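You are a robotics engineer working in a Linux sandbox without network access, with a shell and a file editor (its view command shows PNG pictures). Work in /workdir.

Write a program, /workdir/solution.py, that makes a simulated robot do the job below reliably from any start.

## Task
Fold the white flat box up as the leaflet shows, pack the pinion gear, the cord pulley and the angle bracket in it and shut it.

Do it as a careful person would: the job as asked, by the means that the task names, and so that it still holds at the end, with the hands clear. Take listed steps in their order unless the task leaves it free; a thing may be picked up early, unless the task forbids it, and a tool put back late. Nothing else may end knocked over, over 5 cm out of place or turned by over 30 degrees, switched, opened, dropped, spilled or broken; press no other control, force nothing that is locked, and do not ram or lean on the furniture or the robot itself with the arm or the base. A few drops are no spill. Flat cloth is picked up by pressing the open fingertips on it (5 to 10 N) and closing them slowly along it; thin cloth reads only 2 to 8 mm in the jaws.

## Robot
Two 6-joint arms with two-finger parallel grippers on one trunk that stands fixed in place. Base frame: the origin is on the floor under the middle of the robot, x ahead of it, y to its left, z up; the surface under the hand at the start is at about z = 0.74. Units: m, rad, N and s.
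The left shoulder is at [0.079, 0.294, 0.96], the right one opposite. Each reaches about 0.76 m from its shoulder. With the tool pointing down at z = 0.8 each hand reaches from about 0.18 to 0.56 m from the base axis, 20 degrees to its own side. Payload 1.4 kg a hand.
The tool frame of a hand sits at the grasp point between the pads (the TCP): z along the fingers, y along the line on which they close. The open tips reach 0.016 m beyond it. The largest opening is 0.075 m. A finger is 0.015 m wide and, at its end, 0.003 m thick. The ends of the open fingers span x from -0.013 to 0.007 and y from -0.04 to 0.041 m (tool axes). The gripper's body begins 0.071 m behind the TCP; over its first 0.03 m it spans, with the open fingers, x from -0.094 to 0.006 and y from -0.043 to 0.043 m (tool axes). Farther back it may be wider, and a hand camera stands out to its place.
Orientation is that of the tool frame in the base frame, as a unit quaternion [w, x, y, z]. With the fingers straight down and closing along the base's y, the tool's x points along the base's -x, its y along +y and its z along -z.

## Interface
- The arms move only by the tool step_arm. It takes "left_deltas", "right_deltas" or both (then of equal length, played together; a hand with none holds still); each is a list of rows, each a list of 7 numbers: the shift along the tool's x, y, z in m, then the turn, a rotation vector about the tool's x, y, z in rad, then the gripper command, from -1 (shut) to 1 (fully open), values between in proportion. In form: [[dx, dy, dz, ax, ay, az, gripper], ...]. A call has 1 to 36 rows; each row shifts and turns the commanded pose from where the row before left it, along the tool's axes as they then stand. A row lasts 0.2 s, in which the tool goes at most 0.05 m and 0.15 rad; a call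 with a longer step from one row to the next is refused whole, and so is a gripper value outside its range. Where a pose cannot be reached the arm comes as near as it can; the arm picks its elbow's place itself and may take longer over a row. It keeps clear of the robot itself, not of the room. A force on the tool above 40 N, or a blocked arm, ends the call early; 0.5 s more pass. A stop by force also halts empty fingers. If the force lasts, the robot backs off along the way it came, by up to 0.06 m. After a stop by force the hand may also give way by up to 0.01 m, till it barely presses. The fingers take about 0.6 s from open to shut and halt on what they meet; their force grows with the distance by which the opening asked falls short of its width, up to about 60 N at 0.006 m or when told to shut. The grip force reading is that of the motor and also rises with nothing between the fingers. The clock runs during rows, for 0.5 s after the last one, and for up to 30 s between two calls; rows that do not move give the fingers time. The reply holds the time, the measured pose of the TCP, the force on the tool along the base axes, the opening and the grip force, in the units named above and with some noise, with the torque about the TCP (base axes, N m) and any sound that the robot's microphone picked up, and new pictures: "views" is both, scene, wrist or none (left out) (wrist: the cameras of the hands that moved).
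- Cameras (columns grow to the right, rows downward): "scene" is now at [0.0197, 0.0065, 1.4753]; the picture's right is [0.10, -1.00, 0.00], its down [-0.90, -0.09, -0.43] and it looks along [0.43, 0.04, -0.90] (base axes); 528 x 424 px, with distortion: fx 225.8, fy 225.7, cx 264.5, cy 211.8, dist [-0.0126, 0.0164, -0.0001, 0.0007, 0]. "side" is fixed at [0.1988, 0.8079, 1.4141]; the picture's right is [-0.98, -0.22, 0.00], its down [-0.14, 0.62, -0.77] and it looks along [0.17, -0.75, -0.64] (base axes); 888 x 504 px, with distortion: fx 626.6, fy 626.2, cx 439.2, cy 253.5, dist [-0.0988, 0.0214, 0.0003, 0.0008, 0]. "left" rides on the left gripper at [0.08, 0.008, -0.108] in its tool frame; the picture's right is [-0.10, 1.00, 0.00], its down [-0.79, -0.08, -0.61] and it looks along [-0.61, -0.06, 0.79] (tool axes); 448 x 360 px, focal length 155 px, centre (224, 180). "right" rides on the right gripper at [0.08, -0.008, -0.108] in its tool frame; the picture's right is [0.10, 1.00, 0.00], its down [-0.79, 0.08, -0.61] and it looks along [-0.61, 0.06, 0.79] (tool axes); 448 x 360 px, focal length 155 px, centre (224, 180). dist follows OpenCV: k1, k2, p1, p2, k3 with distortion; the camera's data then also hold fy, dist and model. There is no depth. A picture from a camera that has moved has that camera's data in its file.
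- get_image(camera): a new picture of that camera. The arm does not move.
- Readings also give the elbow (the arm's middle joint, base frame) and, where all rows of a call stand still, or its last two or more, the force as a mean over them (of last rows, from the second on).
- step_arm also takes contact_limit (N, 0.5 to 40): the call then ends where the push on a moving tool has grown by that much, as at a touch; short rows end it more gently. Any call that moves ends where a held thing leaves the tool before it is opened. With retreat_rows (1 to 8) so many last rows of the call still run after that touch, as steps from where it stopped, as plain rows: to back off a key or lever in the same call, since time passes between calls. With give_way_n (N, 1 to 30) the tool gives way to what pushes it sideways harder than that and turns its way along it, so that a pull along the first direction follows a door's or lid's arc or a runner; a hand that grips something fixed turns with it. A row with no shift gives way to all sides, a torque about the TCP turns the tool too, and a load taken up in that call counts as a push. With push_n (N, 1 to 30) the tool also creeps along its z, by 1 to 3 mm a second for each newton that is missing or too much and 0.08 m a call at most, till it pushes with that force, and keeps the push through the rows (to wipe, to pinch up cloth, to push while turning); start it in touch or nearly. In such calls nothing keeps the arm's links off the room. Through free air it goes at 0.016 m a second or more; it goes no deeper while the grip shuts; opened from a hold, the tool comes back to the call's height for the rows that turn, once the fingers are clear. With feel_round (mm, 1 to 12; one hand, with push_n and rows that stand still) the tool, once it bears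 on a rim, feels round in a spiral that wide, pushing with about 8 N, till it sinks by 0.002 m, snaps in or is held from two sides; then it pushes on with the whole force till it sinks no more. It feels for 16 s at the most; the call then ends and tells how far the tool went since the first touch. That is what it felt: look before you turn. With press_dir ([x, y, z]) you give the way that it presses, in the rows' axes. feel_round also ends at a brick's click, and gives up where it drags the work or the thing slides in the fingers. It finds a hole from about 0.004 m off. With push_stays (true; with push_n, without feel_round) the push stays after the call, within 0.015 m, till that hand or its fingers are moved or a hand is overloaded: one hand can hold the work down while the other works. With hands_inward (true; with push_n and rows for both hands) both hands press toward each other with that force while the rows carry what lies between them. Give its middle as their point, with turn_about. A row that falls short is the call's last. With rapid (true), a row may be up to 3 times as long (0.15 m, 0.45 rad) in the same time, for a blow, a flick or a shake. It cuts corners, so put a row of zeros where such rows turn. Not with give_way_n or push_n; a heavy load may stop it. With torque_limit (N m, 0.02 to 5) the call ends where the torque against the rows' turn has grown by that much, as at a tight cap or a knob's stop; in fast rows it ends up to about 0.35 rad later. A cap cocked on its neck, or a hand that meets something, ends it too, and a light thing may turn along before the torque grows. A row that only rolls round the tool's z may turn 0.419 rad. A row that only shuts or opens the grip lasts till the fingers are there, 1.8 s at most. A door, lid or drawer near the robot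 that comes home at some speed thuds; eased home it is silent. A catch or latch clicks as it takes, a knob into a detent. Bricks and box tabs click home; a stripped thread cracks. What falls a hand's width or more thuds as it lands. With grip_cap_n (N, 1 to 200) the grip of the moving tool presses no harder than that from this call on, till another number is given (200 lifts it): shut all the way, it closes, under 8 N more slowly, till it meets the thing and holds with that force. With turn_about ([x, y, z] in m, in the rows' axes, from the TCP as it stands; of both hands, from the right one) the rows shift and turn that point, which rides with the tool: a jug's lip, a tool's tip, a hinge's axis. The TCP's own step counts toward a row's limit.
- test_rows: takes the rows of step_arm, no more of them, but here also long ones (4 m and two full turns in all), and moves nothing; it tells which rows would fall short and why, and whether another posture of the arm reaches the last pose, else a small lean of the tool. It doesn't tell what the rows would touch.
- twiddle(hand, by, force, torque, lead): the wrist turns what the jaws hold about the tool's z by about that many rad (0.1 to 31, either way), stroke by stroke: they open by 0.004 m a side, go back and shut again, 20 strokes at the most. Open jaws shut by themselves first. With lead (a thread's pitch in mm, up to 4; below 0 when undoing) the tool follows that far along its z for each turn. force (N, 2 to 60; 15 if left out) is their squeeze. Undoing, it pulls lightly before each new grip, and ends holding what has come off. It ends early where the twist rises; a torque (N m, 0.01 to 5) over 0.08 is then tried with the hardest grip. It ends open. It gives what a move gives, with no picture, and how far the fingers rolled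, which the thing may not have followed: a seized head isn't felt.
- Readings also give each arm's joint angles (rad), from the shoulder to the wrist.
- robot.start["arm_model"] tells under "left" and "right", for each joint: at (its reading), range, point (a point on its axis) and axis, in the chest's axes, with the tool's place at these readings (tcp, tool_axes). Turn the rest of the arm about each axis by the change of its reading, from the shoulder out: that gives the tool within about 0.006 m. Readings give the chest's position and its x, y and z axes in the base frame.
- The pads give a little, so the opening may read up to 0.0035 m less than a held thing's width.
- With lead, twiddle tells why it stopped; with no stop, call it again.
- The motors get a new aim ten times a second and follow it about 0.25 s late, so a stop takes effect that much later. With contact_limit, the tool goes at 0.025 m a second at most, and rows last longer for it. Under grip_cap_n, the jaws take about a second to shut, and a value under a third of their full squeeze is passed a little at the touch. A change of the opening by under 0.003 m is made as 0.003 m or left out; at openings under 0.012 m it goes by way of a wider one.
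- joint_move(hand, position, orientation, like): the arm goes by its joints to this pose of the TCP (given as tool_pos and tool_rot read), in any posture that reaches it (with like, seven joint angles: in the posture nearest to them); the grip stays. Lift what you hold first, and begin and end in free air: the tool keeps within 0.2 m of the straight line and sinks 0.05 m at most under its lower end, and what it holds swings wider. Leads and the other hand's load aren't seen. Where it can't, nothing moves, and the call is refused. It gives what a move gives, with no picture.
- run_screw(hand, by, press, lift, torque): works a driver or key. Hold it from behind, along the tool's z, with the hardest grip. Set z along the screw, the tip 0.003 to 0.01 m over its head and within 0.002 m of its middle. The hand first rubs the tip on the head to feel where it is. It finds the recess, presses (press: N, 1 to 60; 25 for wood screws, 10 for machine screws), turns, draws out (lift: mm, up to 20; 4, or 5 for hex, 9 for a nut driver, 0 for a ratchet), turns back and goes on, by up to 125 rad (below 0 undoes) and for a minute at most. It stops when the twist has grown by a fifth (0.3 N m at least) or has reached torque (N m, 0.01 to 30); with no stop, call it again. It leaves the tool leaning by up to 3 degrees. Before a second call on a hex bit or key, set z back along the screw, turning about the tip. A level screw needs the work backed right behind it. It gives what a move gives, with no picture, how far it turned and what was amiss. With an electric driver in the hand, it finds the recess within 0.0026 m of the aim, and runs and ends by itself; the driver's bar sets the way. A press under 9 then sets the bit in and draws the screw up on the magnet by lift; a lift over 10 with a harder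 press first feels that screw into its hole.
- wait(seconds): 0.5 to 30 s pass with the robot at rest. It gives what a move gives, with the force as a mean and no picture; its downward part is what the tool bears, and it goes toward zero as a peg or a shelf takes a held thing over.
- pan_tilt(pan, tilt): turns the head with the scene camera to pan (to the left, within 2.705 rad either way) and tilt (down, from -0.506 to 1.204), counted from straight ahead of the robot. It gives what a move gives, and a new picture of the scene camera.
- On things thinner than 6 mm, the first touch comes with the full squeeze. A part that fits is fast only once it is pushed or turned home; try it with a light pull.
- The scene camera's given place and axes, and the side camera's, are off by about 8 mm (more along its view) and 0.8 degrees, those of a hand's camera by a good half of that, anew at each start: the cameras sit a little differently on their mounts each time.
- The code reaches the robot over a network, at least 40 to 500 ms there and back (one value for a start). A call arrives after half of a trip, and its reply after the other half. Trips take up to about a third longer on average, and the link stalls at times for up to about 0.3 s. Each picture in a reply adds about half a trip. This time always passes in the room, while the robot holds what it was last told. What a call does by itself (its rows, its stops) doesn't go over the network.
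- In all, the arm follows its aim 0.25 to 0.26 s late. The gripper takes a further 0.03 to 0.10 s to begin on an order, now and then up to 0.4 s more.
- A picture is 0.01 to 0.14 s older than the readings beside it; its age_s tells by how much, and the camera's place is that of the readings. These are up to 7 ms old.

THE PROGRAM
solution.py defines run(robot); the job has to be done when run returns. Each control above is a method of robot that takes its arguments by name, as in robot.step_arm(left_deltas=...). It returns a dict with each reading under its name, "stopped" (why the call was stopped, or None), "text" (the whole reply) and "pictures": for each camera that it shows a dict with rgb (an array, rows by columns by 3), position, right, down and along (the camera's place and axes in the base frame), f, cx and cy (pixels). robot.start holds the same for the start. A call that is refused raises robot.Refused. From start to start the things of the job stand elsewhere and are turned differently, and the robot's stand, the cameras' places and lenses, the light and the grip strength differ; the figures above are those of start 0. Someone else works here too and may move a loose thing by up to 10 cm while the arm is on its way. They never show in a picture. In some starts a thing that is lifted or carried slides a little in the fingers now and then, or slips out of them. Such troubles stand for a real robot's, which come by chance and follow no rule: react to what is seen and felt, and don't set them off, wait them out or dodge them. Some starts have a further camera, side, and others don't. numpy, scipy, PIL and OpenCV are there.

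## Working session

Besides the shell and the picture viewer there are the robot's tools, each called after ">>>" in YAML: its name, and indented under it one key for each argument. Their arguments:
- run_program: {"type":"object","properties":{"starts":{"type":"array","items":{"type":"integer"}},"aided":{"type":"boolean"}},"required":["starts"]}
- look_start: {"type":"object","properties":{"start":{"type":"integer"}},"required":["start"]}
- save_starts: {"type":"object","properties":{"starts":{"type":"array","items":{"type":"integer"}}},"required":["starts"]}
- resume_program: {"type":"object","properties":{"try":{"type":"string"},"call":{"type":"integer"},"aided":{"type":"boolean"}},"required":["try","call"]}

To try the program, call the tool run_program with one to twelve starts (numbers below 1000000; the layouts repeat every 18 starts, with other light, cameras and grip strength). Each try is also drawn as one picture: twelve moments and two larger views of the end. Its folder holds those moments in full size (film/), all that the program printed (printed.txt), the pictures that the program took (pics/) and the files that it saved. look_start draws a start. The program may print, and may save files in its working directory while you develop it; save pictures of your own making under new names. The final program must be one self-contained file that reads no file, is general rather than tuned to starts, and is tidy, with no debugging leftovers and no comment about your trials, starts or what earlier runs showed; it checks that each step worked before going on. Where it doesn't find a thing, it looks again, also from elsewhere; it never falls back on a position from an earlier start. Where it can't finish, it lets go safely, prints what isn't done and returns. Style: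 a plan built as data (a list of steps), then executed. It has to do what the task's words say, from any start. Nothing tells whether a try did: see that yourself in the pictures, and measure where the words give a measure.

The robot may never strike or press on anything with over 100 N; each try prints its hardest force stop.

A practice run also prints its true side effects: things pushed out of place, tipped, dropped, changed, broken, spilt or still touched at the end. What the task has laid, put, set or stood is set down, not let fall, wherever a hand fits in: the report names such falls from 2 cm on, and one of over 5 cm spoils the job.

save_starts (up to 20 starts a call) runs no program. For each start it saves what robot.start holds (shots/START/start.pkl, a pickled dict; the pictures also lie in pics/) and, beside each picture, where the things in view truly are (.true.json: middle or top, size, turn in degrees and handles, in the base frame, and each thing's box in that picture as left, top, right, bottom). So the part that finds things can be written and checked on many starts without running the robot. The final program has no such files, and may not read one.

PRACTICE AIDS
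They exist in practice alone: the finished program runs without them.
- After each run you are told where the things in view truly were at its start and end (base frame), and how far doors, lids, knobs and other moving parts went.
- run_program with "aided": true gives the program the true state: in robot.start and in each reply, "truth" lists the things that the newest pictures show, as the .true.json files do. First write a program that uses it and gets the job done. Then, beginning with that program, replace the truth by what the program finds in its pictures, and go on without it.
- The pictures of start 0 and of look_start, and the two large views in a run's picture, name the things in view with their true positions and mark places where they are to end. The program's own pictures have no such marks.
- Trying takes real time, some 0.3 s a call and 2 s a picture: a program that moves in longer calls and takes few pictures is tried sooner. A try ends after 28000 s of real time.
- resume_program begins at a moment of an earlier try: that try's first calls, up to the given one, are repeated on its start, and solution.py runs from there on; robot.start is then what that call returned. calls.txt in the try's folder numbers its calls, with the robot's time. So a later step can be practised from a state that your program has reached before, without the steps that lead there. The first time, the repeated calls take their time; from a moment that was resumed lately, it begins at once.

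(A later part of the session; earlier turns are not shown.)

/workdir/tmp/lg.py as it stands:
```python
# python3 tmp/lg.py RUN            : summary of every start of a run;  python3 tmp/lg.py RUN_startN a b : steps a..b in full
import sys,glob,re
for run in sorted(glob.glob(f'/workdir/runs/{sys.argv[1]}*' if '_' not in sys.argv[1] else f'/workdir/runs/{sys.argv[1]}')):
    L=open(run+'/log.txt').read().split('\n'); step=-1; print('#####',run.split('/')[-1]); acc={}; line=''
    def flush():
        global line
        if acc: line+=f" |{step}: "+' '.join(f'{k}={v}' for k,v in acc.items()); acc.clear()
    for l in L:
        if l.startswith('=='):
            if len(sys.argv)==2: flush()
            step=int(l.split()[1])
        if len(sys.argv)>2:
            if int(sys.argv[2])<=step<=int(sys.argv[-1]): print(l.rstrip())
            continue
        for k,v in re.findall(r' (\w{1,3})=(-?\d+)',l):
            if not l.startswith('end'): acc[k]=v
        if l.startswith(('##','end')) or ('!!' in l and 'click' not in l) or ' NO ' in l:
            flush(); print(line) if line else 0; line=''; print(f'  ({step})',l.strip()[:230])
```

```bash
cd /workdir && cat src/i_lid.py src/j_plan.py
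```

```text
# ---------------------------------------------------------------- folding the lid
#
# The right hand clasps the rolled front and turns the box so that the left one can work.
# The lid's swing is the sum of the back wall's and the lid's own angle: 180 is shut.

FLAP_REST = 54


def lid_angles(swing, bend, **flaps):
    back = min(swing - bend * min(1, swing / 50), 90)
    return {'back wall': back, 'lid': swing - back, **{name.replace('_', ' '): angle for name, angle in flaps.items()}}


def lid_swing(job):
    return job.eye.angle('back wall') + job.eye.angle('lid')


def rim(job, grip=0, down=3, height=19):
    return job.at((0, -59.3, height), upright(-90), grip, -down * UP, pose=job.clasped)


def clasp(job, goal):
    """Takes the box by its rolled front, if the right hand does not have it yet, and slides it to a pose."""
    job.away('left')
    if job.clasped is None:
        job.move({'right': job.over('right', rim(job, 30), 0.08)})
        job.look('right')
        job.clasped = job.eye.pose
        job.move({'right': rim(job, 30, 0)})
        job.move({'right': [rim(job, 16, 0), rim(job, 0, 0), rim(job)]}, rest=2)
    job.check_grip('right', 'rolled front', 6.5, 11)
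    job.clasped = goal
    job.eye.expect_at(goal, 0.002)
    job.move({'right': rim(job, down=2)}, speed=0.018, turn=0.1, rest=2)
    job.eye.nudge((job.arms['right'].true_place() - rim(job).place)[:2])
    job.look('scene', 0)


def raise_back(job):
    """Tips the box to get a fingertip under the lid, and swings lid and back wall up past upright."""
    def under(swing, push=0, below=0, v=222):
        turn, shift = fold('lid', lid_angles(swing, 9))
        axes = upright(-90, np.interp(swing, [30, 90], [-57, -40]))
        return job.at(turn @ [0, v, -HALF_CARD - below] + shift, axes, 0, push * turn[:, 2], finger(-2.5))

    if job.stands('back wall', 35):
        return
    clasp(job, SIDEWAYS)
    job.eye.expect({'back wall': 44}, 14)
    job.eye.expect({'lid': 4}, 3)
    job.move({'right': job.tipped(rim(job, down=2), -64, 10),
              'left': job.over('left', under(0, 0, -12, 268), 0.06) + [under(0, 0, -12, 268)]}, turn=0.06)
    job.move({'left': under(0, 0, -12, 224)})
    job.move({'right': job.tipped(rim(job, down=6), -64, -1), 'left': under(18, 1)})
    job.move({'left': [under(swing, 1.3) for swing in (35, 50, 65, 80, 95, 108)]}, rest=3)
    job.wait(4)
    job.move({'left': [under(85, 0.5), under(62), under(45), under(45, v=290), home('left')], 'right': rim(job)})
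    job.eye.expect({f'{half} back ear': 88 for half in HANDS}, 3)
    job.look('scene')
    job.check('back wall', 33)


def pinch_flap(job, aim, flap, angle):
    job.move({'left': [aim(angle, 13), aim(angle), None]}, rest=2)
    job.check_grip('left', flap)


def fold_wing(job, half, slant, pose):
    """Rolls a wing nearly flat against the lid and holds it, so that it springs back square."""
    def aim(angle, grip=0, back=0):
        angles = {'back wall': job.eye.angle('back wall'), 'lid': job.eye.angle('lid'), wing: angle}
        return job.on(wing, angles, [k * 102, 184, 0] - back * axes[:, 2], axes, grip)

    wing, k = f'{half} lid wing', SIGN[half]
    axes = pointing((-k * sin(slant), -cos(slant), 0), (k * cos(slant), -sin(slant), 0))
    if job.stands(wing, 85):
        return
    clasp(job, pose)
    first = max(15, job.eye.angle(wing))
    job.move({'left': aim(first, 36, 50).but(free=True)})
    job.look('left')
    job.move({'left': aim(first, 36)})
    pinch_flap(job, aim, wing, first)
    way = job.arms['left'].reachable([aim(angle) for angle in (*np.linspace(first, 135, 5)[1:], *range(140, 157, 2))])
    job.move({'left': way[:4] + way[-1:]}, turn=0.135, rest=2)
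    job.wait(10)
    job.check_grip('left', wing)
    job.eye.expect({wing: 91.5}, 1)
    job.move({'left': [aim(125), aim(96), aim(96, 24), None, aim(96, 24, 55)]}, turn=0.135)


def fold_flap(job, pose):
    """Creases the lid's front flap only part of the way: its spring is what keeps the lid shut."""
    def aim(angle, grip=0, back=0, sink=0):
        angles = {'back wall': job.eye.angle('back wall') - sink, 'lid': job.eye.angle('lid'), 'lid flap': angle}
        return job.on('lid flap', angles, (-0.4 * back, 229 + 0.9 * back, 0), axes, grip)

    axes = pointing((sin(60), -cos(60), 0), (cos(60), sin(60), 0))
    clasp(job, pose)
    first = np.clip(job.eye.angle('lid flap'), 5, 40)
    job.move({'left': [aim(first, 44, 35).but(free=True), aim(first, 44)]})
    pinch_flap(job, aim, 'lid flap', first)
    job.move({'left': [aim(max(first, 35)), aim(70, sink=3), aim(107, sink=8)]}, turn=0.135, rest=3)
    job.check_grip('left', 'lid flap')
    job.move({'left': [aim(80, sink=3), aim(58), aim(58, 30), None, aim(58, 30, 35), aim(58, 30, 35).moved(0.03 * UP)]}, turn=0.135)
    job.eye.expect({'back wall': job.eye.angle('back wall') - 3, 'lid flap': FLAP_REST}, 3)


# ---------------------------------------------------------------- shutting the lid

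POISED = 152
SHUT = {'back wall': 86, 'lid': 94, 'lid flap': 85}
SPRUNG = [{'back wall': 50, 'lid': bend, 'lid flap': FLAP_REST + 5} for bend in (6, 20, 35, 50)]


class Closing:
    """The two hands' aims while the lid is shut.

    The left hand's shut fingertips push on the lid, reach mm from its hinge, aiming lead
    degrees ahead of it. The right hand holds the front, then guides the flap in.
    """

    def __init__(self, job):
        self.job, self.pose, self.bend = job, job.eye.pose, job.eye.angle('lid')
        self.reach, self.lead = 46, 0

    def thumb(self, swing, moment=0, inward=0, back=0):
        """The left hand at a swing, with a moment (N mm) about the lid's hinge and a push toward that hinge."""
        turn, shift = fold('lid', lid_angles(swing + self.lead, self.bend))
        axes = upright(-90, np.interp(swing, [50, 104, 138, 152], [-68, -74, -42, -20]))
        return self.job.at(turn @ [0, 100 + self.reach, -HALF_CARD] + shift - back * axes[:, 2], axes, 0,
                           turn @ [0, -inward, min(moment / self.reach, 19)], pose=self.pose)

    def hook(self, lean, push):
        """The right hand's jaws loosely over the front, leaning out of the lid's way."""
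        grip = np.interp(lean, [40, 58], [28, 22])
        return self.job.at((0, -64, np.interp(lean, [0, 15], [24, 31])), upright(-90, lean), grip, (0, push, 0),
                           finger(-grip / 2), pose=self.job.clasped)

    def horn(self, v, height, lean=14, push=0, down=0):
        """The right hand as a shoehorn: the flap's edge bears on the back of its far finger."""
        return self.job.at((0, v, height), upright(-90, lean), 36, (0, push, -down), finger(20.5))

    def under_edge(self, v):
        """The height for the horn's tip when the flap's edge has been pushed back to v."""
        turn, shift = fold('lid', {hinge: self.job.eye.angle(hinge) for hinge in ('back wall', 'lid')})
        _, hinge, height = turn @ [0, 216, 0] + shift
        return max(46, height - math.sqrt(max(28.5 ** 2 - (hinge - v) ** 2, 14 ** 2)) - 13)

    def tip(self, hand):
        return self.job.in_box(self.job.arms[hand].true_place())

    def felt_swing(self, place=None):
        """The swing of a lid that touches the left fingertips, or another place, with the back wall upright."""
        _, v, height = self.tip('left') if place is None else self.job.in_box(place)
        return 180 - math.degrees(math.atan2(height - 40.3, 62.5 - v))

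    def felt_reach(self):
        _, v, height = self.tip('left')
        return math.hypot(62.5 - v, height - 40)

    def aim_afresh(self):
        """Goes on from the box's place and the lid's swing as they are now known."""
        self.pose, self.reach = self.job.eye.pose, np.clip(self.felt_reach(), 33, 62)
        self.lead = np.clip(self.felt_swing(self.job.arms['left'].aim.place) - lid_swing(self.job), -8, 10)


def lower_lid(job, hands):
    """Swings the lid down until its wings are inside the sides and its flap is over the front."""
    def ahead(aim):
        return -aim.force @ box_frame(hands.pose)[1][:, 1]

    def swing(stages, right):
        way = [hands.thumb(*stage) for stage in stages if stage[0] > first + 5 or stage is stages[-1]]
        job.move({'left': way, 'right': [right(ahead(aim)) for aim in way]}, rest=2)
        return ahead(way[-1])

    first = lid_swing(job)
    job.move({'left': [hands.thumb(first - 3, back=125).moved(0.01 * UP, free=True), hands.thumb(first - 3, back=50),
                       hands.thumb(first - 3, back=8), hands.thumb(first + 3, 25)]})
    shares = np.interp([78, 92, 100, 109], [first, max(first + 25, 109)], [0, 1]) if first > 62 else [0.4, 0.6, 0.83, 1]
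    push = swing([(angle, 240 * share, 1.7 * share) for angle, share in zip((78, 92, 100, 109), shares)],
                 lambda push: rim(job).but(force=hands.hook(0, 0.7 * push).force - 2 * UP))
    job.move({'right': [hands.hook(lean, 0.85 * push) for lean in (0, 15, 35, 58)]}, turn=0.1)
    stages = [(122, 240, 1.6), (134, 235, 0.9), (141, 200, 1.1)]
    for _ in range(5):
        swing(stages, lambda push: hands.hook(58, push - 0.3))
        job.eye.nudge(box_frame(job.eye.pose)[1][:2, 1] * (hands.tip('right')[1] + 64) * MM)
        short = POISED - hands.felt_swing()
        if hands.felt_reach() < 25 or short < -15:
            raise Trouble('the left hand has slipped off the lid')
        if short < 2.5:
            break
        stages, hands.lead = stages[-1:], hands.lead + min(short + 0.5, 8)
    else:
        raise Trouble('the lid does not come down')
    hook = hands.hook(58, 0)
    job.clasped = None
    job.move({'right': [hook.moved(0.002 * UP - 0.035 * hook.axes[:, 2]), hands.horn(-95, 58), hands.horn(-82, 60)]}, turn=0.13)


def sight_lid(job, hands):
    """Measures the lid's swing; there must be room for the horn under the flap's edge."""
    job.eye.expect({'back wall': 90}, 1.5)
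    job.eye.expect({'lid': hands.felt_swing() - 90, 'lid flap': FLAP_REST}, 4)
    job.look('right', 0.005)
    if abs(lid_swing(job) - POISED) > 10:
        raise Trouble('the lid does not stay just over the front')
    hands.aim_afresh()


def tuck_flap(job, hands):
    """Bends the flap back with the horn, slides both in behind the front and draws the horn out."""
    def both(*stages):
        job.move({'left': [hands.thumb(*left) for left, _ in stages],
                  'right': [hands.horn(*right) for _, right in stages]}, speed=0.012, rest=2)

    still, firm = job.arms['left'].aim, hands.thumb(POISED, 270, -0.7)
    job.move({'left': [still.toward(firm, share) for share in (0, 0, 0.2, 0.55, 1)],
              'right': [hands.horn(v, hands.under_edge(v), 14, push)
                        for v, push in ((-80, 0), (-69, 0.3), (-62, 2), (-55, 3.3), (-47, 4.5))]}, speed=0.012, rest=2)
    both(((158, 340, -1), (-47, 42, 23, 4.8, 0.5)), ((166, 450, -1.2), (-44, 29, 30, 4.5, 0.5)))
    if hands.tip('right')[2] > 36:
        raise Trouble('the flap does not go in')
    both(((170, 780, -0.5), (-45, 28, 30, 3.5)))
    both(((171, 800, 0), (-53, 42, 32, 1.5, -3)), ((173, 760, 0), (-64, 58, 32, 0, -1)), ((176, 700, 0), (-85, 66, 14)))


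def find_lid(job):
    """Looks from the head how the lid stands with the hands off it; the parts show unless it is shut."""
    job.away()
    view, picture = job.eye.view('scene')
    stands = SPRUNG if any(find_part(name, view) for name in PARTS) else [SHUT]
    x, y, yaw = job.eye.pose
    if not job.eye.locate('scene', view, picture, yaw + np.arange(-30, 31, 5), (x, y), 0.14, stands):
        raise Trouble('the box is not as it should be')


def shut_lid(job, pose):
    if lid_swing(job) > 173:
        return
    clasp(job, pose)
    hands = Closing(job)
    lower_lid(job, hands)
    sight_lid(job, hands)
    tuck_flap(job, hands)
    job.move({'left': hands.thumb(180, 850)}, rest=3)
    job.wait(5)
    job.move({'left': [hands.thumb(179), hands.thumb(179, back=50)]})
    find_lid(job)
    if lid_swing(job) < 173:
        raise Trouble('the lid does not stay shut')


# ---------------------------------------------------------------- the plan

Step = namedtuple('Step', 'text skill arguments hinges', defaults=((), ()))
FRONT = ('front wall', 'wall top', 'inner wall')
PLAN = [
    Step('find the flat box', find_box),
    Step("learn the arms' errors", calibrate, (SIGHTS[:3],)),
    Step('set the pinion gear aside', park, ('pinion gear',)),
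    Step('set the cord pulley aside', park, ('cord pulley',)),
    Step('set the angle bracket aside', park, ('angle bracket',)),
    Step('bring the box before the robot', bring, (FACING, 0.02, 6)),
    Step("refine the arms' errors", calibrate, (SIGHTS[2:],)),
    Step('stand the right side up', stand_side, ('right',), ('right side',)),
    Step('stand the left side up', stand_side, ('left',), ('left side',)),
    Step('turn the right ears in', fold_ears, ('right',), ('right back ear', 'right front ear')),
    Step('turn the left ears in', fold_ears, ('left',), ('left back ear', 'left front ear')),
    Step("crease the front wall's top", crease_top, (), ('wall top',)),
    Step("crease the front wall's foot", crease_foot, (), FRONT[:2]),
    Step('roll the front over the ears', roll_front, (), FRONT),
    Step('press the tabs into their slots', seat_tabs, (), FRONT),
    Step('pack the pinion gear', pack, ('pinion gear',)),
    Step('pack the cord pulley', pack, ('cord pulley',)),
    Step('pack the angle bracket', pack, ('angle bracket',)),
    Step('see that all parts are in the box', check_contents),
    Step('raise the back', raise_back, (), ('back wall',)),
    Step("fold the lid's right wing in", fold_wing, ('right', 25, (0.36, -0.09, 25)), ('right lid wing',)),
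    Step("fold the lid's left wing in", fold_wing, ('left', 20, (0.47, -0.09, 10)), ('left lid wing',)),
    Step("fold the lid's flap in", fold_flap, ((0.39, -0.1, -30),), ('lid flap',)),
    Step('shut the lid', shut_lid, ((0.37, -0.02, 0),)),
]
TRIES = 4


def withdraw(job, hand):
    """Opens a hand's jaws and draws it back along its fingers."""
    arm = job.arms[hand]
    loose = arm.aim.eased().but(grip=min(OPEN, arm.width + 0.016))
    back = [loose.moved(-depth * loose.axes[:, 2], grip=OPEN) for depth in (0.02, 0.045) if loose.place[2] < 0.92]
    job.move({hand: [arm.aim.eased(), loose, loose] + arm.reachable(back)}, cap=200)


def let_go(job):
    """Puts back what is carried and takes the hands home; the one that pins the box goes last."""
    grasp = job.picked
    if grasp and job.arms[grasp.hand].width > 0.012:
        job.move({grasp.hand: [job.rise(grasp.hand, CARRYING + 0.002), grasp.aim(CARRYING)]})
        set_down(job, grasp)
    job.picked = job.clasped = None
    for hand in sorted(HANDS[::-1], key=lambda hand: -job.arms[hand].aim.force[2]):
        with contextlib.suppress(Trouble):
            withdraw(job, hand)
    for hand in sorted(HANDS, key=lambda hand: -job.arms[hand].aim.place[2]):
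        with contextlib.suppress(Trouble):
            job.away(hand)
    job.away()


def recover(job, step):
    """Lets go and looks afresh at the box, above all at the hinges that the step works."""
    let_go(job)
    job.parts = {}
    if step.skill is shut_lid:
        find_lid(job)
    elif step.skill is not find_box:
        job.eye.expect({hinge: job.eye.angle(hinge) for hinge in step.hinges}, 40)
        find_box_again(job, 0.01)


def attempt(job, step):
    for tried in range(TRIES):
        try:
            if tried:
                recover(job, step)
            step.skill(job, *step.arguments)
            return True
        except (Trouble, job.robot.Refused) as trouble:
            print(f'Could not {step.text}: {trouble}')
    return False


def execute(job, steps):
    for i, step in enumerate(steps):
        if not attempt(job, step):
            print('Not done: ' + '; '.join(left.text for left in steps[i:]) + '.')
            try:
                let_go(job)
            except (Trouble, job.robot.Refused) as trouble:
                print(f'Could not take the hands clear: {trouble}')
            return
    print('The box is folded, packed and shut.')


def run(robot):
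    execute(Job(robot), PLAN)
```

```bash
cd /workdir && for s in 36 38 39 42 43 44 45 46 47 48 49; do echo "#### $s"; python3 tmp/lg.py 077_start$s 23 23 | cut -c1-200 | grep -v "^==" | sed 's/gear\[[^]]*\]//;s/pulley\[[^]]*\]//;s/bracket\[[^]]*\]//' | awk '/lower_lid r/{c++} c>=1' | head -$([ $s = 46 ] && echo 45 || echo 11); done
```

```text
#### 36
298 lower_lid r[-4 -63 28]F[0 3 1]w22.3 box[384 -23]-1   
299 swing l[-1 36 61]F[0 -4 -5]w0.0 r[-4 -64 27]F[0 1 0]w22.3 l=49
300 swing l[-1 31 55]F[0 -4 -5]w0.0 r[-4 -64 27]F[0 1 0]w22.3 l=62
301 lower_lid r[1 -82 60]w35.6
302   see r ok 86/107 d[-1 -1 -1] e[-14 1 0] lbe~87/3(92)
303 tuck_flap l[0 31 57]F[-1 -4 -7]w0.0 r[-2 -44 51]F[0 4 0]w35.6 box[384 -26]-1    lbe=89 l=60 rbe=89 lf=109
304 tuck_flap l[0 26 48]F[0 -5 -12]w0.0 r[-2 -41 24]F[0 2 3]w35.6 l=74 lf=114
305 tuck_flap l[0 25 47]F[0 -5 -19]w0.0 r[-2 -44 21]F[0 0 4]w35.6 l=76 lf=111
306 tuck_flap l[-1 23 38]F[0 -1 -19]w0.0 r[0 -86 66]w35.6 box[383 -28]-1    bw=87 l=96 lf=83
307 shut_lid l[-1 24 38]F[0 -1 -20]w0.0
309 shut_lid l[1 45 89]w0.0
#### 38
318 lower_lid r[-7 -65 27]F[1 3 1]w22.2 box[382 -20]0    l=21 wt=84
319 swing l[0 35 57]F[-1 -2 -1]w0.0 r[-7 -66 26]F[0 2 0]w22.2 l=54
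320 swing l[0 35 54]F[0 -3 -2]w0.0 r[-8 -64 26]F[0 2 0]w22.2 l=61
321 lower_lid r[1 -81 60]w36.3
322   see r ok 91/103 d[-4 0 0] e[-12 -2 0] lbe~83/3(90)
323 tuck_flap l[3 33 56]F[0 -4 -4]w0.0 r[-3 -44 52]F[1 5 -1]w35.9 box[382 -24]0    l=58 lf=113
324 tuck_flap l[3 29 48]F[0 -5 -10]w0.0 r[-2 -43 24]F[0 3 2]w35.9 l=73 lf=115
325 tuck_flap l[3 28 47]F[0 -6 -17]w0.0 r[-2 -46 21]F[0 2 3]w35.5 l=75 lf=110
326 tuck_flap l[3 23 38]F[0 -2 -16]w0.0 r[-1 -85 65]w36.3 box[382 -28]0    l=93 lf=88
327 shut_lid l[4 23 38]F[0 -1 -17]w0.0
329 shut_lid l[1 46 88]F[0 2 7]w0.0 l=94 bw=89 lf=86
#### 39
291 lower_lid r[-4 -63 32]F[1 4 1]w22.6 box[379 -19]1    wt=87 l=18
292 swing l[-1 34 59]F[0 -3 -3]w0.0 r[-5 -65 28]F[0 2 0]w22.6 l=52
293 swing l[-1 32 56]F[0 -3 -5]w0.0 r[-5 -64 28]F[0 1 0]w22.6 l=58
294 lower_lid r[-2 -83 61]w36.3 box[379 -21]1   
295   see r ok 93/108 d[6 0 0] e[-3 -2 -1]
296 tuck_flap l[-7 30 58]F[0 -4 -8]w0.0 r[-1 -44 59]F[0 5 -1]w35.9 box[379 -24]1    l=54 lf=110
297 tuck_flap l[-6 25 48]F[1 -4 -12]w0.0 r[-1 -43 24]F[0 2 3]w35.9 l=74 lf=116
298 tuck_flap l[-6 24 46]F[1 -4 -19]w0.0 r[-3 -46 21]F[0 1 3]w35.9 l=80 lf=114
   !! 299 ['stopped in row 5 (left hand): the force on the tool passed its limit at 40 N (the readings are from after the stop); the commanded pose is now the mea']
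302 tuck_flap l[-3 23 39]F[0 0 -16]w0.0 r[0 -84 66]w36.3   lbe=89 bw=87 l=96 lf=83
303 shut_lid l[-3 23 39]F[0 0 -19]w0.0
#### 42
286 lower_lid r[-3 -60 30]F[0 3 1]w21.3 box[363 -20]1    wt=86
287 swing l[-1 34 61]F[0 -3 -4]w0.0 r[-5 -62 29]F[0 2 0]w21.1 l=52
288 swing l[-1 29 58]F[0 -4 -5]w0.0 r[-5 -64 29]F[0 1 -1]w21.1 l=58
289 lower_lid r[0 -83 60]w35.8 
290   see r ok 91/108 d[2 0 0] e[11 -1 -1]
291 tuck_flap l[-3 29 58]F[0 -4 -7]w0.0 r[1 -44 57]F[0 5 -1]w35.4 box[363 -22]1  lf=108
292 tuck_flap l[-3 24 48]F[0 -4 -12]w0.0 r[1 -43 24]F[0 3 2]w35.5 l=76 lf=113
293 tuck_flap l[-2 23 45]F[0 -4 -20]w0.0 r[1 -44 22]F[0 1 3]w35.5 l=82 lf=116
294 tuck_flap l[-1 20 39]F[0 0 -18]w0.0 r[-2 -86 65]w35.8 box[363 -26]0    lbe=89 bw=88 l=95 rbe=89 lf=84
295 shut_lid l[0 21 39]F[0 0 -20]w0.0
297 shut_lid l[1 43 88]w0.0 bw=86 lf=82
#### 43
285 lower_lid r[-5 -61 29]F[1 2 1]w22.4 box[368 -31]-2    l=24
286 swing l[-1 35 61]F[-1 -3 -4]w0.0 r[-6 -63 28]F[1 1 0]w22.4 l=54
287 swing l[-1 30 56]F[0 -4 -4]w0.0 r[-6 -64 28]F[0 1 0]w22.4 l=63
288 lower_lid r[1 -82 60]w36.3 
289   see r ok 77/97 d[-2 0 0] e[3 10 2]
290 tuck_flap l[1 30 56]F[0 -4 -6]w0.0 r[-2 -44 49]F[0 5 -1]w36.0  lf=111
291 tuck_flap l[1 27 48]F[0 -5 -11]w0.0 r[-2 -42 24]F[0 2 3]w36.0 l=76 lf=116
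292 tuck_flap l[1 26 45]F[0 -5 -18]w0.0 r[-2 -44 22]F[0 2 3]w36.0 l=81
293 tuck_flap l[1 23 38]F[0 -2 -18]w0.0 r[1 -86 66]w36.3 box[367 -36]-2    wt=88 lbe=89 rbe=89 bw=88 l=95 lf=84
294 shut_lid l[1 23 38]F[0 -1 -19]w0.0
296 shut_lid l[1 45 91]w0.0 bw=86 lf=83
#### 44
285 lower_lid r[-6 -64 29]F[0 3 1]w22.7 box[381 -25]-1    l=16
286 swing l[-1 37 60]F[0 -4 -5]w0.0 r[-7 -65 28]F[0 1 0]w22.4 l=47
287 swing l[-1 35 56]F[0 -5 -6]w0.0 r[-6 -64 28]F[0 1 0]w22.4 l=57
288 lower_lid r[1 -82 61]w36.4 box[380 -27]-1 
289   see r ok 86/106 d[2 -1 0] e[-3 5 1] lbe~83/3(91)
290 tuck_flap l[-3 32 58]F[0 -5 -9]w0.0 r[1 -43 61]F[0 5 -1]w36.1 box[379 -31]-2    l=52 lf=110
291 tuck_flap l[-4 26 48]F[1 -4 -14]w0.0 r[1 -44 24]F[0 3 2]w36.1 l=73 lf=117
292 tuck_flap l[-4 25 46]F[0 -4 -21]w0.0 r[0 -46 21]F[0 2 2]w36.1 l=78 lf=115
293 tuck_flap l[-4 27 38]F[0 -1 -20]w0.0 r[1 -85 66]w36.4 bw=86 l=97 lf=82
294 shut_lid l[-4 28 38]F[0 0 -21]w0.0 wt=87
296 shut_lid l[-1 47 87]w0.0
#### 45
284 lower_lid r[-3 -63 30]F[1 3 1]w22.2 box[369 -14]2    wt=87 l=22
285 swing l[-1 35 61]F[0 -3 -4]w0.0 r[-3 -64 29]F[0 1 0]w22.2 l=52
286 swing l[-1 30 55]F[0 -3 -4]w0.0 r[-2 -65 29]F[0 1 0]w22.0 l=63
287 lower_lid r[2 -81 60]w37.0 box[369 -16]1 
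288   see r ok 48/53 d[2 -3 0] e[4 -8 -2]
289 tuck_flap l[-3 32 55]F[0 -4 -5]w0.0 r[1 -43 50]F[0 4 -1]w36.9   lf=113
290 tuck_flap l[-3 29 47]F[0 -5 -12]w0.0 r[2 -43 24]F[-1 2 4]w36.9 l=77
291 tuck_flap l[-2 28 45]F[0 -5 -18]w0.0 r[1 -44 23]F[-1 1 3]w36.9 l=82 lf=116
292 tuck_flap l[1 22 38]F[0 -2 -17]w0.0 r[0 -85 67]w37.0 box[371 -23]1    l=93 lf=88
293 shut_lid l[1 22 39]F[0 -1 -18]w0.0
295 shut_lid l[-1 47 92]w0.0 rbe=89 bw=86 lbe=89 l=95 lf=84
#### 46
306 lower_lid r[-5 -63 29]F[0 2 2]w22.2 box[371 -29]-2    wt=87 l=18
307 swing l[-1 36 62]F[-1 -4 -5]w0.0 r[-4 -65 28]F[0 0 0]w22.2 fw=89 l=48
308 swing l[0 33 57]F[0 -4 -5]w0.0 r[-5 -65 28]F[-1 0 0]w22.2  l=58
309 lower_lid r[0 -79 61]w36.3 box[371 -31]-2 
310   see r ok 84/106 d[0 0 0] e[2 9 2] lbe~86/3(92) rbe~85/2(91)
311 tuck_flap l[-1 33 58]F[0 -5 -7]w0.0 r[1 -41 50]F[0 4 0]w35.9  lbe=90 lf=113
312 tuck_flap l[-1 29 50]F[0 -6 -12]w0.0 r[1 -41 25]F[0 2 3]w35.9 lf=111 l=71
313 tuck_flap l[-1 28 49]F[0 -6 -20]w0.0 r[1 -44 21]F[-1 1 3]w35.9 lf=106 l=73
314 tuck_flap l[-1 25 48]F[0 -3 -21]w0.0 r[-1 -84 66]w36.3 box[370 -35]-2    lf=85 bw=88 l=77 rbe=89
315 shut_lid l[-2 29 47]F[0 -3 -23]w0.0 lf=78 bw=83 l=82
317 shut_lid l[-2 47 89]w0.0 box[364 -58]-3    lf=62 bw=54 l=49 rbe=86
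      part gear [314 -49 0] m0.65 [311 -54 93]
319   see s ok 65/67 d[-1 2 4] e[0 7 1] lbe=87 bw=52
319   see s ok 54/70 d[3 18 13] e[0 6 1] l~41/3(48)
319   see s ok 53/65 d[2 26 13] e[-1 7 1] bw~60/3(52) l~34/3(48)
## Could not shut the lid: the lid does not stay shut
320 withdraw r[-59 -240 189]w52.3
321 withdraw l[-75 341 192]w16.0
      part gear [314 -48 0] m0.66 [311 -54 93]
322   see s ok 65/68 d[0 4 0] e[0 7 1]
322   see s ok 52/70 d[0 16 10] e[-1 7 1] l~41/3(48)
322   see s ok 50/66 d[3 20 14] e[-1 7 1] bw~60/3(52) l~33/3(48)
323 clasp r[1 -59 77]w30.4
324   see r ok 57/59 d[-1 0 0] e[-1 7 2]
325 clasp r[-1 -59 17]w30.4
326 clasp r[0 -59 16]F[0 0 -5]w9.0 iw=94
327 clasp r[1 -63 17]F[-1 0 -2]w9.0 box[374 -31]-2   
328   see s ok 41/54 d[3 0 0] e[0 7 2]
329 lower_lid l[0 75 77]F[0 -1 -1]w0.0 bw=54
330 swing l[-1 69 74]F[0 -1 -1]w0.0 r[-2 -55 17]F[0 1 -2]w8.6 box[375 -28]-2    bw=62
331 lower_lid r[-6 -58 31]F[0 -1 1]w21.8 box[374 -23]-2    bw=64 l=52
332 swing l[-3 34 59]F[0 -2 -3]w0.0 r[-6 -58 31]F[0 -1 0]w21.8 box[374 -25]-2  lbe=89 bw=87 l=68 rbe=89
333 lower_lid r[0 -82 60]w36.7 
334   see r ok 79/94 d[-1 1 -1] e[-1 9 1] lf~54/4(62)
335 tuck_flap l[-2 28 58]F[-1 -3 -4]w0.0 r[1 -40 49]F[0 4 -1]w36.7 lf=110 bw=81 l=75
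336 tuck_flap l[-2 22 49]F[0 -4 -7]w0.0 r[1 -40 24]F[0 1 4]w36.7 lf=114 bw=85 l=84
337 tuck_flap l[-2 19 44]F[0 -4 -15]w0.0 r[0 -43 21]F[0 1 4]w36.3 bw=87 l=88
338 tuck_flap l[-2 17 38]F[0 -1 -14]w0.0 r[0 -85 67]w36.7 box[374 -28]-3    ls=90 lbe=92 lf=84 l=96 rbe=92
339 shut_lid l[-2 17 38]F[0 -1 -17]w0.0
341 shut_lid l[-1 42 95]w0.0 lbe=90 rbe=90
      part gear None [321 -24 93]
      part pulley None [362 3 51]
      part bracket None [394 -36 178]
343   see s ok 69/71 d[0 -1 0] e[0 7 2]
343   see s ok 69/72 d[0 -1 19] e[0 7 1]
#### 47
292 lower_lid r[-7 -62 27]F[0 2 2]w22.3 box[374 -35]-3    wt=87
293 swing l[-2 34 61]F[-1 -3 -4]w0.0 r[-7 -63 27]F[0 1 0]w22.3 l=52
294 swing l[-2 30 57]F[0 -4 -5]w0.0 r[-7 -64 26]F[0 1 0]w22.3 l=60
295 lower_lid r[-1 -81 61]w36.2 box[374 -37]-3
296   see r ok 91/109 d[-1 -1 0] e[-4 14 3] lbe~86/3(92)
297 tuck_flap l[-1 30 57]F[0 -4 -7]w0.0 r[-1 -45 55]F[0 5 -2]w36.0 lbe=90 rbe=90 lf=107
298 tuck_flap l[-1 26 48]F[0 -5 -13]w0.0 r[0 -43 24]F[0 2 3]w36.0 l=76 lf=114
299 tuck_flap l[-1 24 47]F[0 -6 -20]w0.0 r[0 -44 22]F[0 1 3]w36.0 lf=111
300 tuck_flap l[-3 25 38]F[0 -2 -19]w0.0 r[-1 -85 65]w36.2 box[372 -37]-3    bw=87 rs=90 l=96 lf=83
301 shut_lid l[-3 25 39]F[0 -1 -20]w0.0
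303 shut_lid l[-1 44 90]w0.0
#### 48
285 lower_lid r[-1 -63 30]F[0 2 1]w22.6 box[371 -15]1    l=22 wt=87
286 swing l[-4 32 61]F[0 -2 -4]w0.0 r[-1 -64 29]F[0 0 0]w22.6 l=53
287 swing l[-4 29 58]F[1 -3 -4]w0.0 r[-1 -64 29]F[0 0 0]w22.6 l=60
288 lower_lid r[0 -81 60]w37.0
289   see r ok 87/95 d[0 0 0] e[-2 -4 -1]
290 tuck_flap l[-2 27 60]F[0 -4 -8]w0.0 r[-4 -44 57]F[1 5 -1]w36.6 box[373 -20]1    l=56 lf=110
291 tuck_flap l[-2 21 49]F[1 -4 -11]w0.0 r[-3 -44 23]F[0 2 3]w36.6 l=74 lf=115
292 tuck_flap l[-2 20 47]F[0 -4 -19]w0.0 r[-3 -45 20]F[0 1 3]w35.9 l=78
293 tuck_flap l[-1 18 39]F[0 -1 -17]w0.0 r[-1 -85 66]w37.0 box[373 -22]0    rbe=89 bw=89 l=94 ls=90 lf=86
294 shut_lid l[-1 18 39]F[0 0 -19]w0.0
296 shut_lid l[1 40 89]w0.0 bw=86 l=96 lbe=89 lf=83
#### 49
287 lower_lid r[0 -63 27]F[0 4 2]w22.5 box[374 -14]1 wt=86
288 swing l[-1 33 61]F[0 -3 -3]w0.0 r[0 -64 27]F[0 1 1]w22.5 fw=89 l=51
289 swing l[-1 30 57]F[0 -3 -4]w0.0 r[0 -64 27]F[0 1 0]w22.5 l=59
290 lower_lid r[-1 -82 59]w36.3 
291   see r ok 71/81 d[2 0 0] e[-1 -8 -2] lbe~85/3(91)
292 tuck_flap l[-4 28 58]F[0 -3 -6]w0.0 r[0 -46 56]F[0 5 -1]w35.9 box[374 -17]1    l=57 lf=109
293 tuck_flap l[-4 23 49]F[1 -4 -11]w0.0 r[2 -45 24]F[-1 3 2]w36.1 l=74 lf=112
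294 tuck_flap l[-3 22 46]F[0 -4 -19]w0.0 r[2 -46 22]F[-1 2 3]w35.7 l=80 lf=115
295 tuck_flap l[-1 19 38]F[0 0 -18]w0.0 r[-3 -86 66]w36.3 box[374 -21]1    lbe=89 bw=88 rbe=89 l=95 lf=85
296 shut_lid l[-1 19 38]F[0 1 -19]w0.0
298 shut_lid l[-2 42 90]w0.0 bw=86 l=96 lf=83
```

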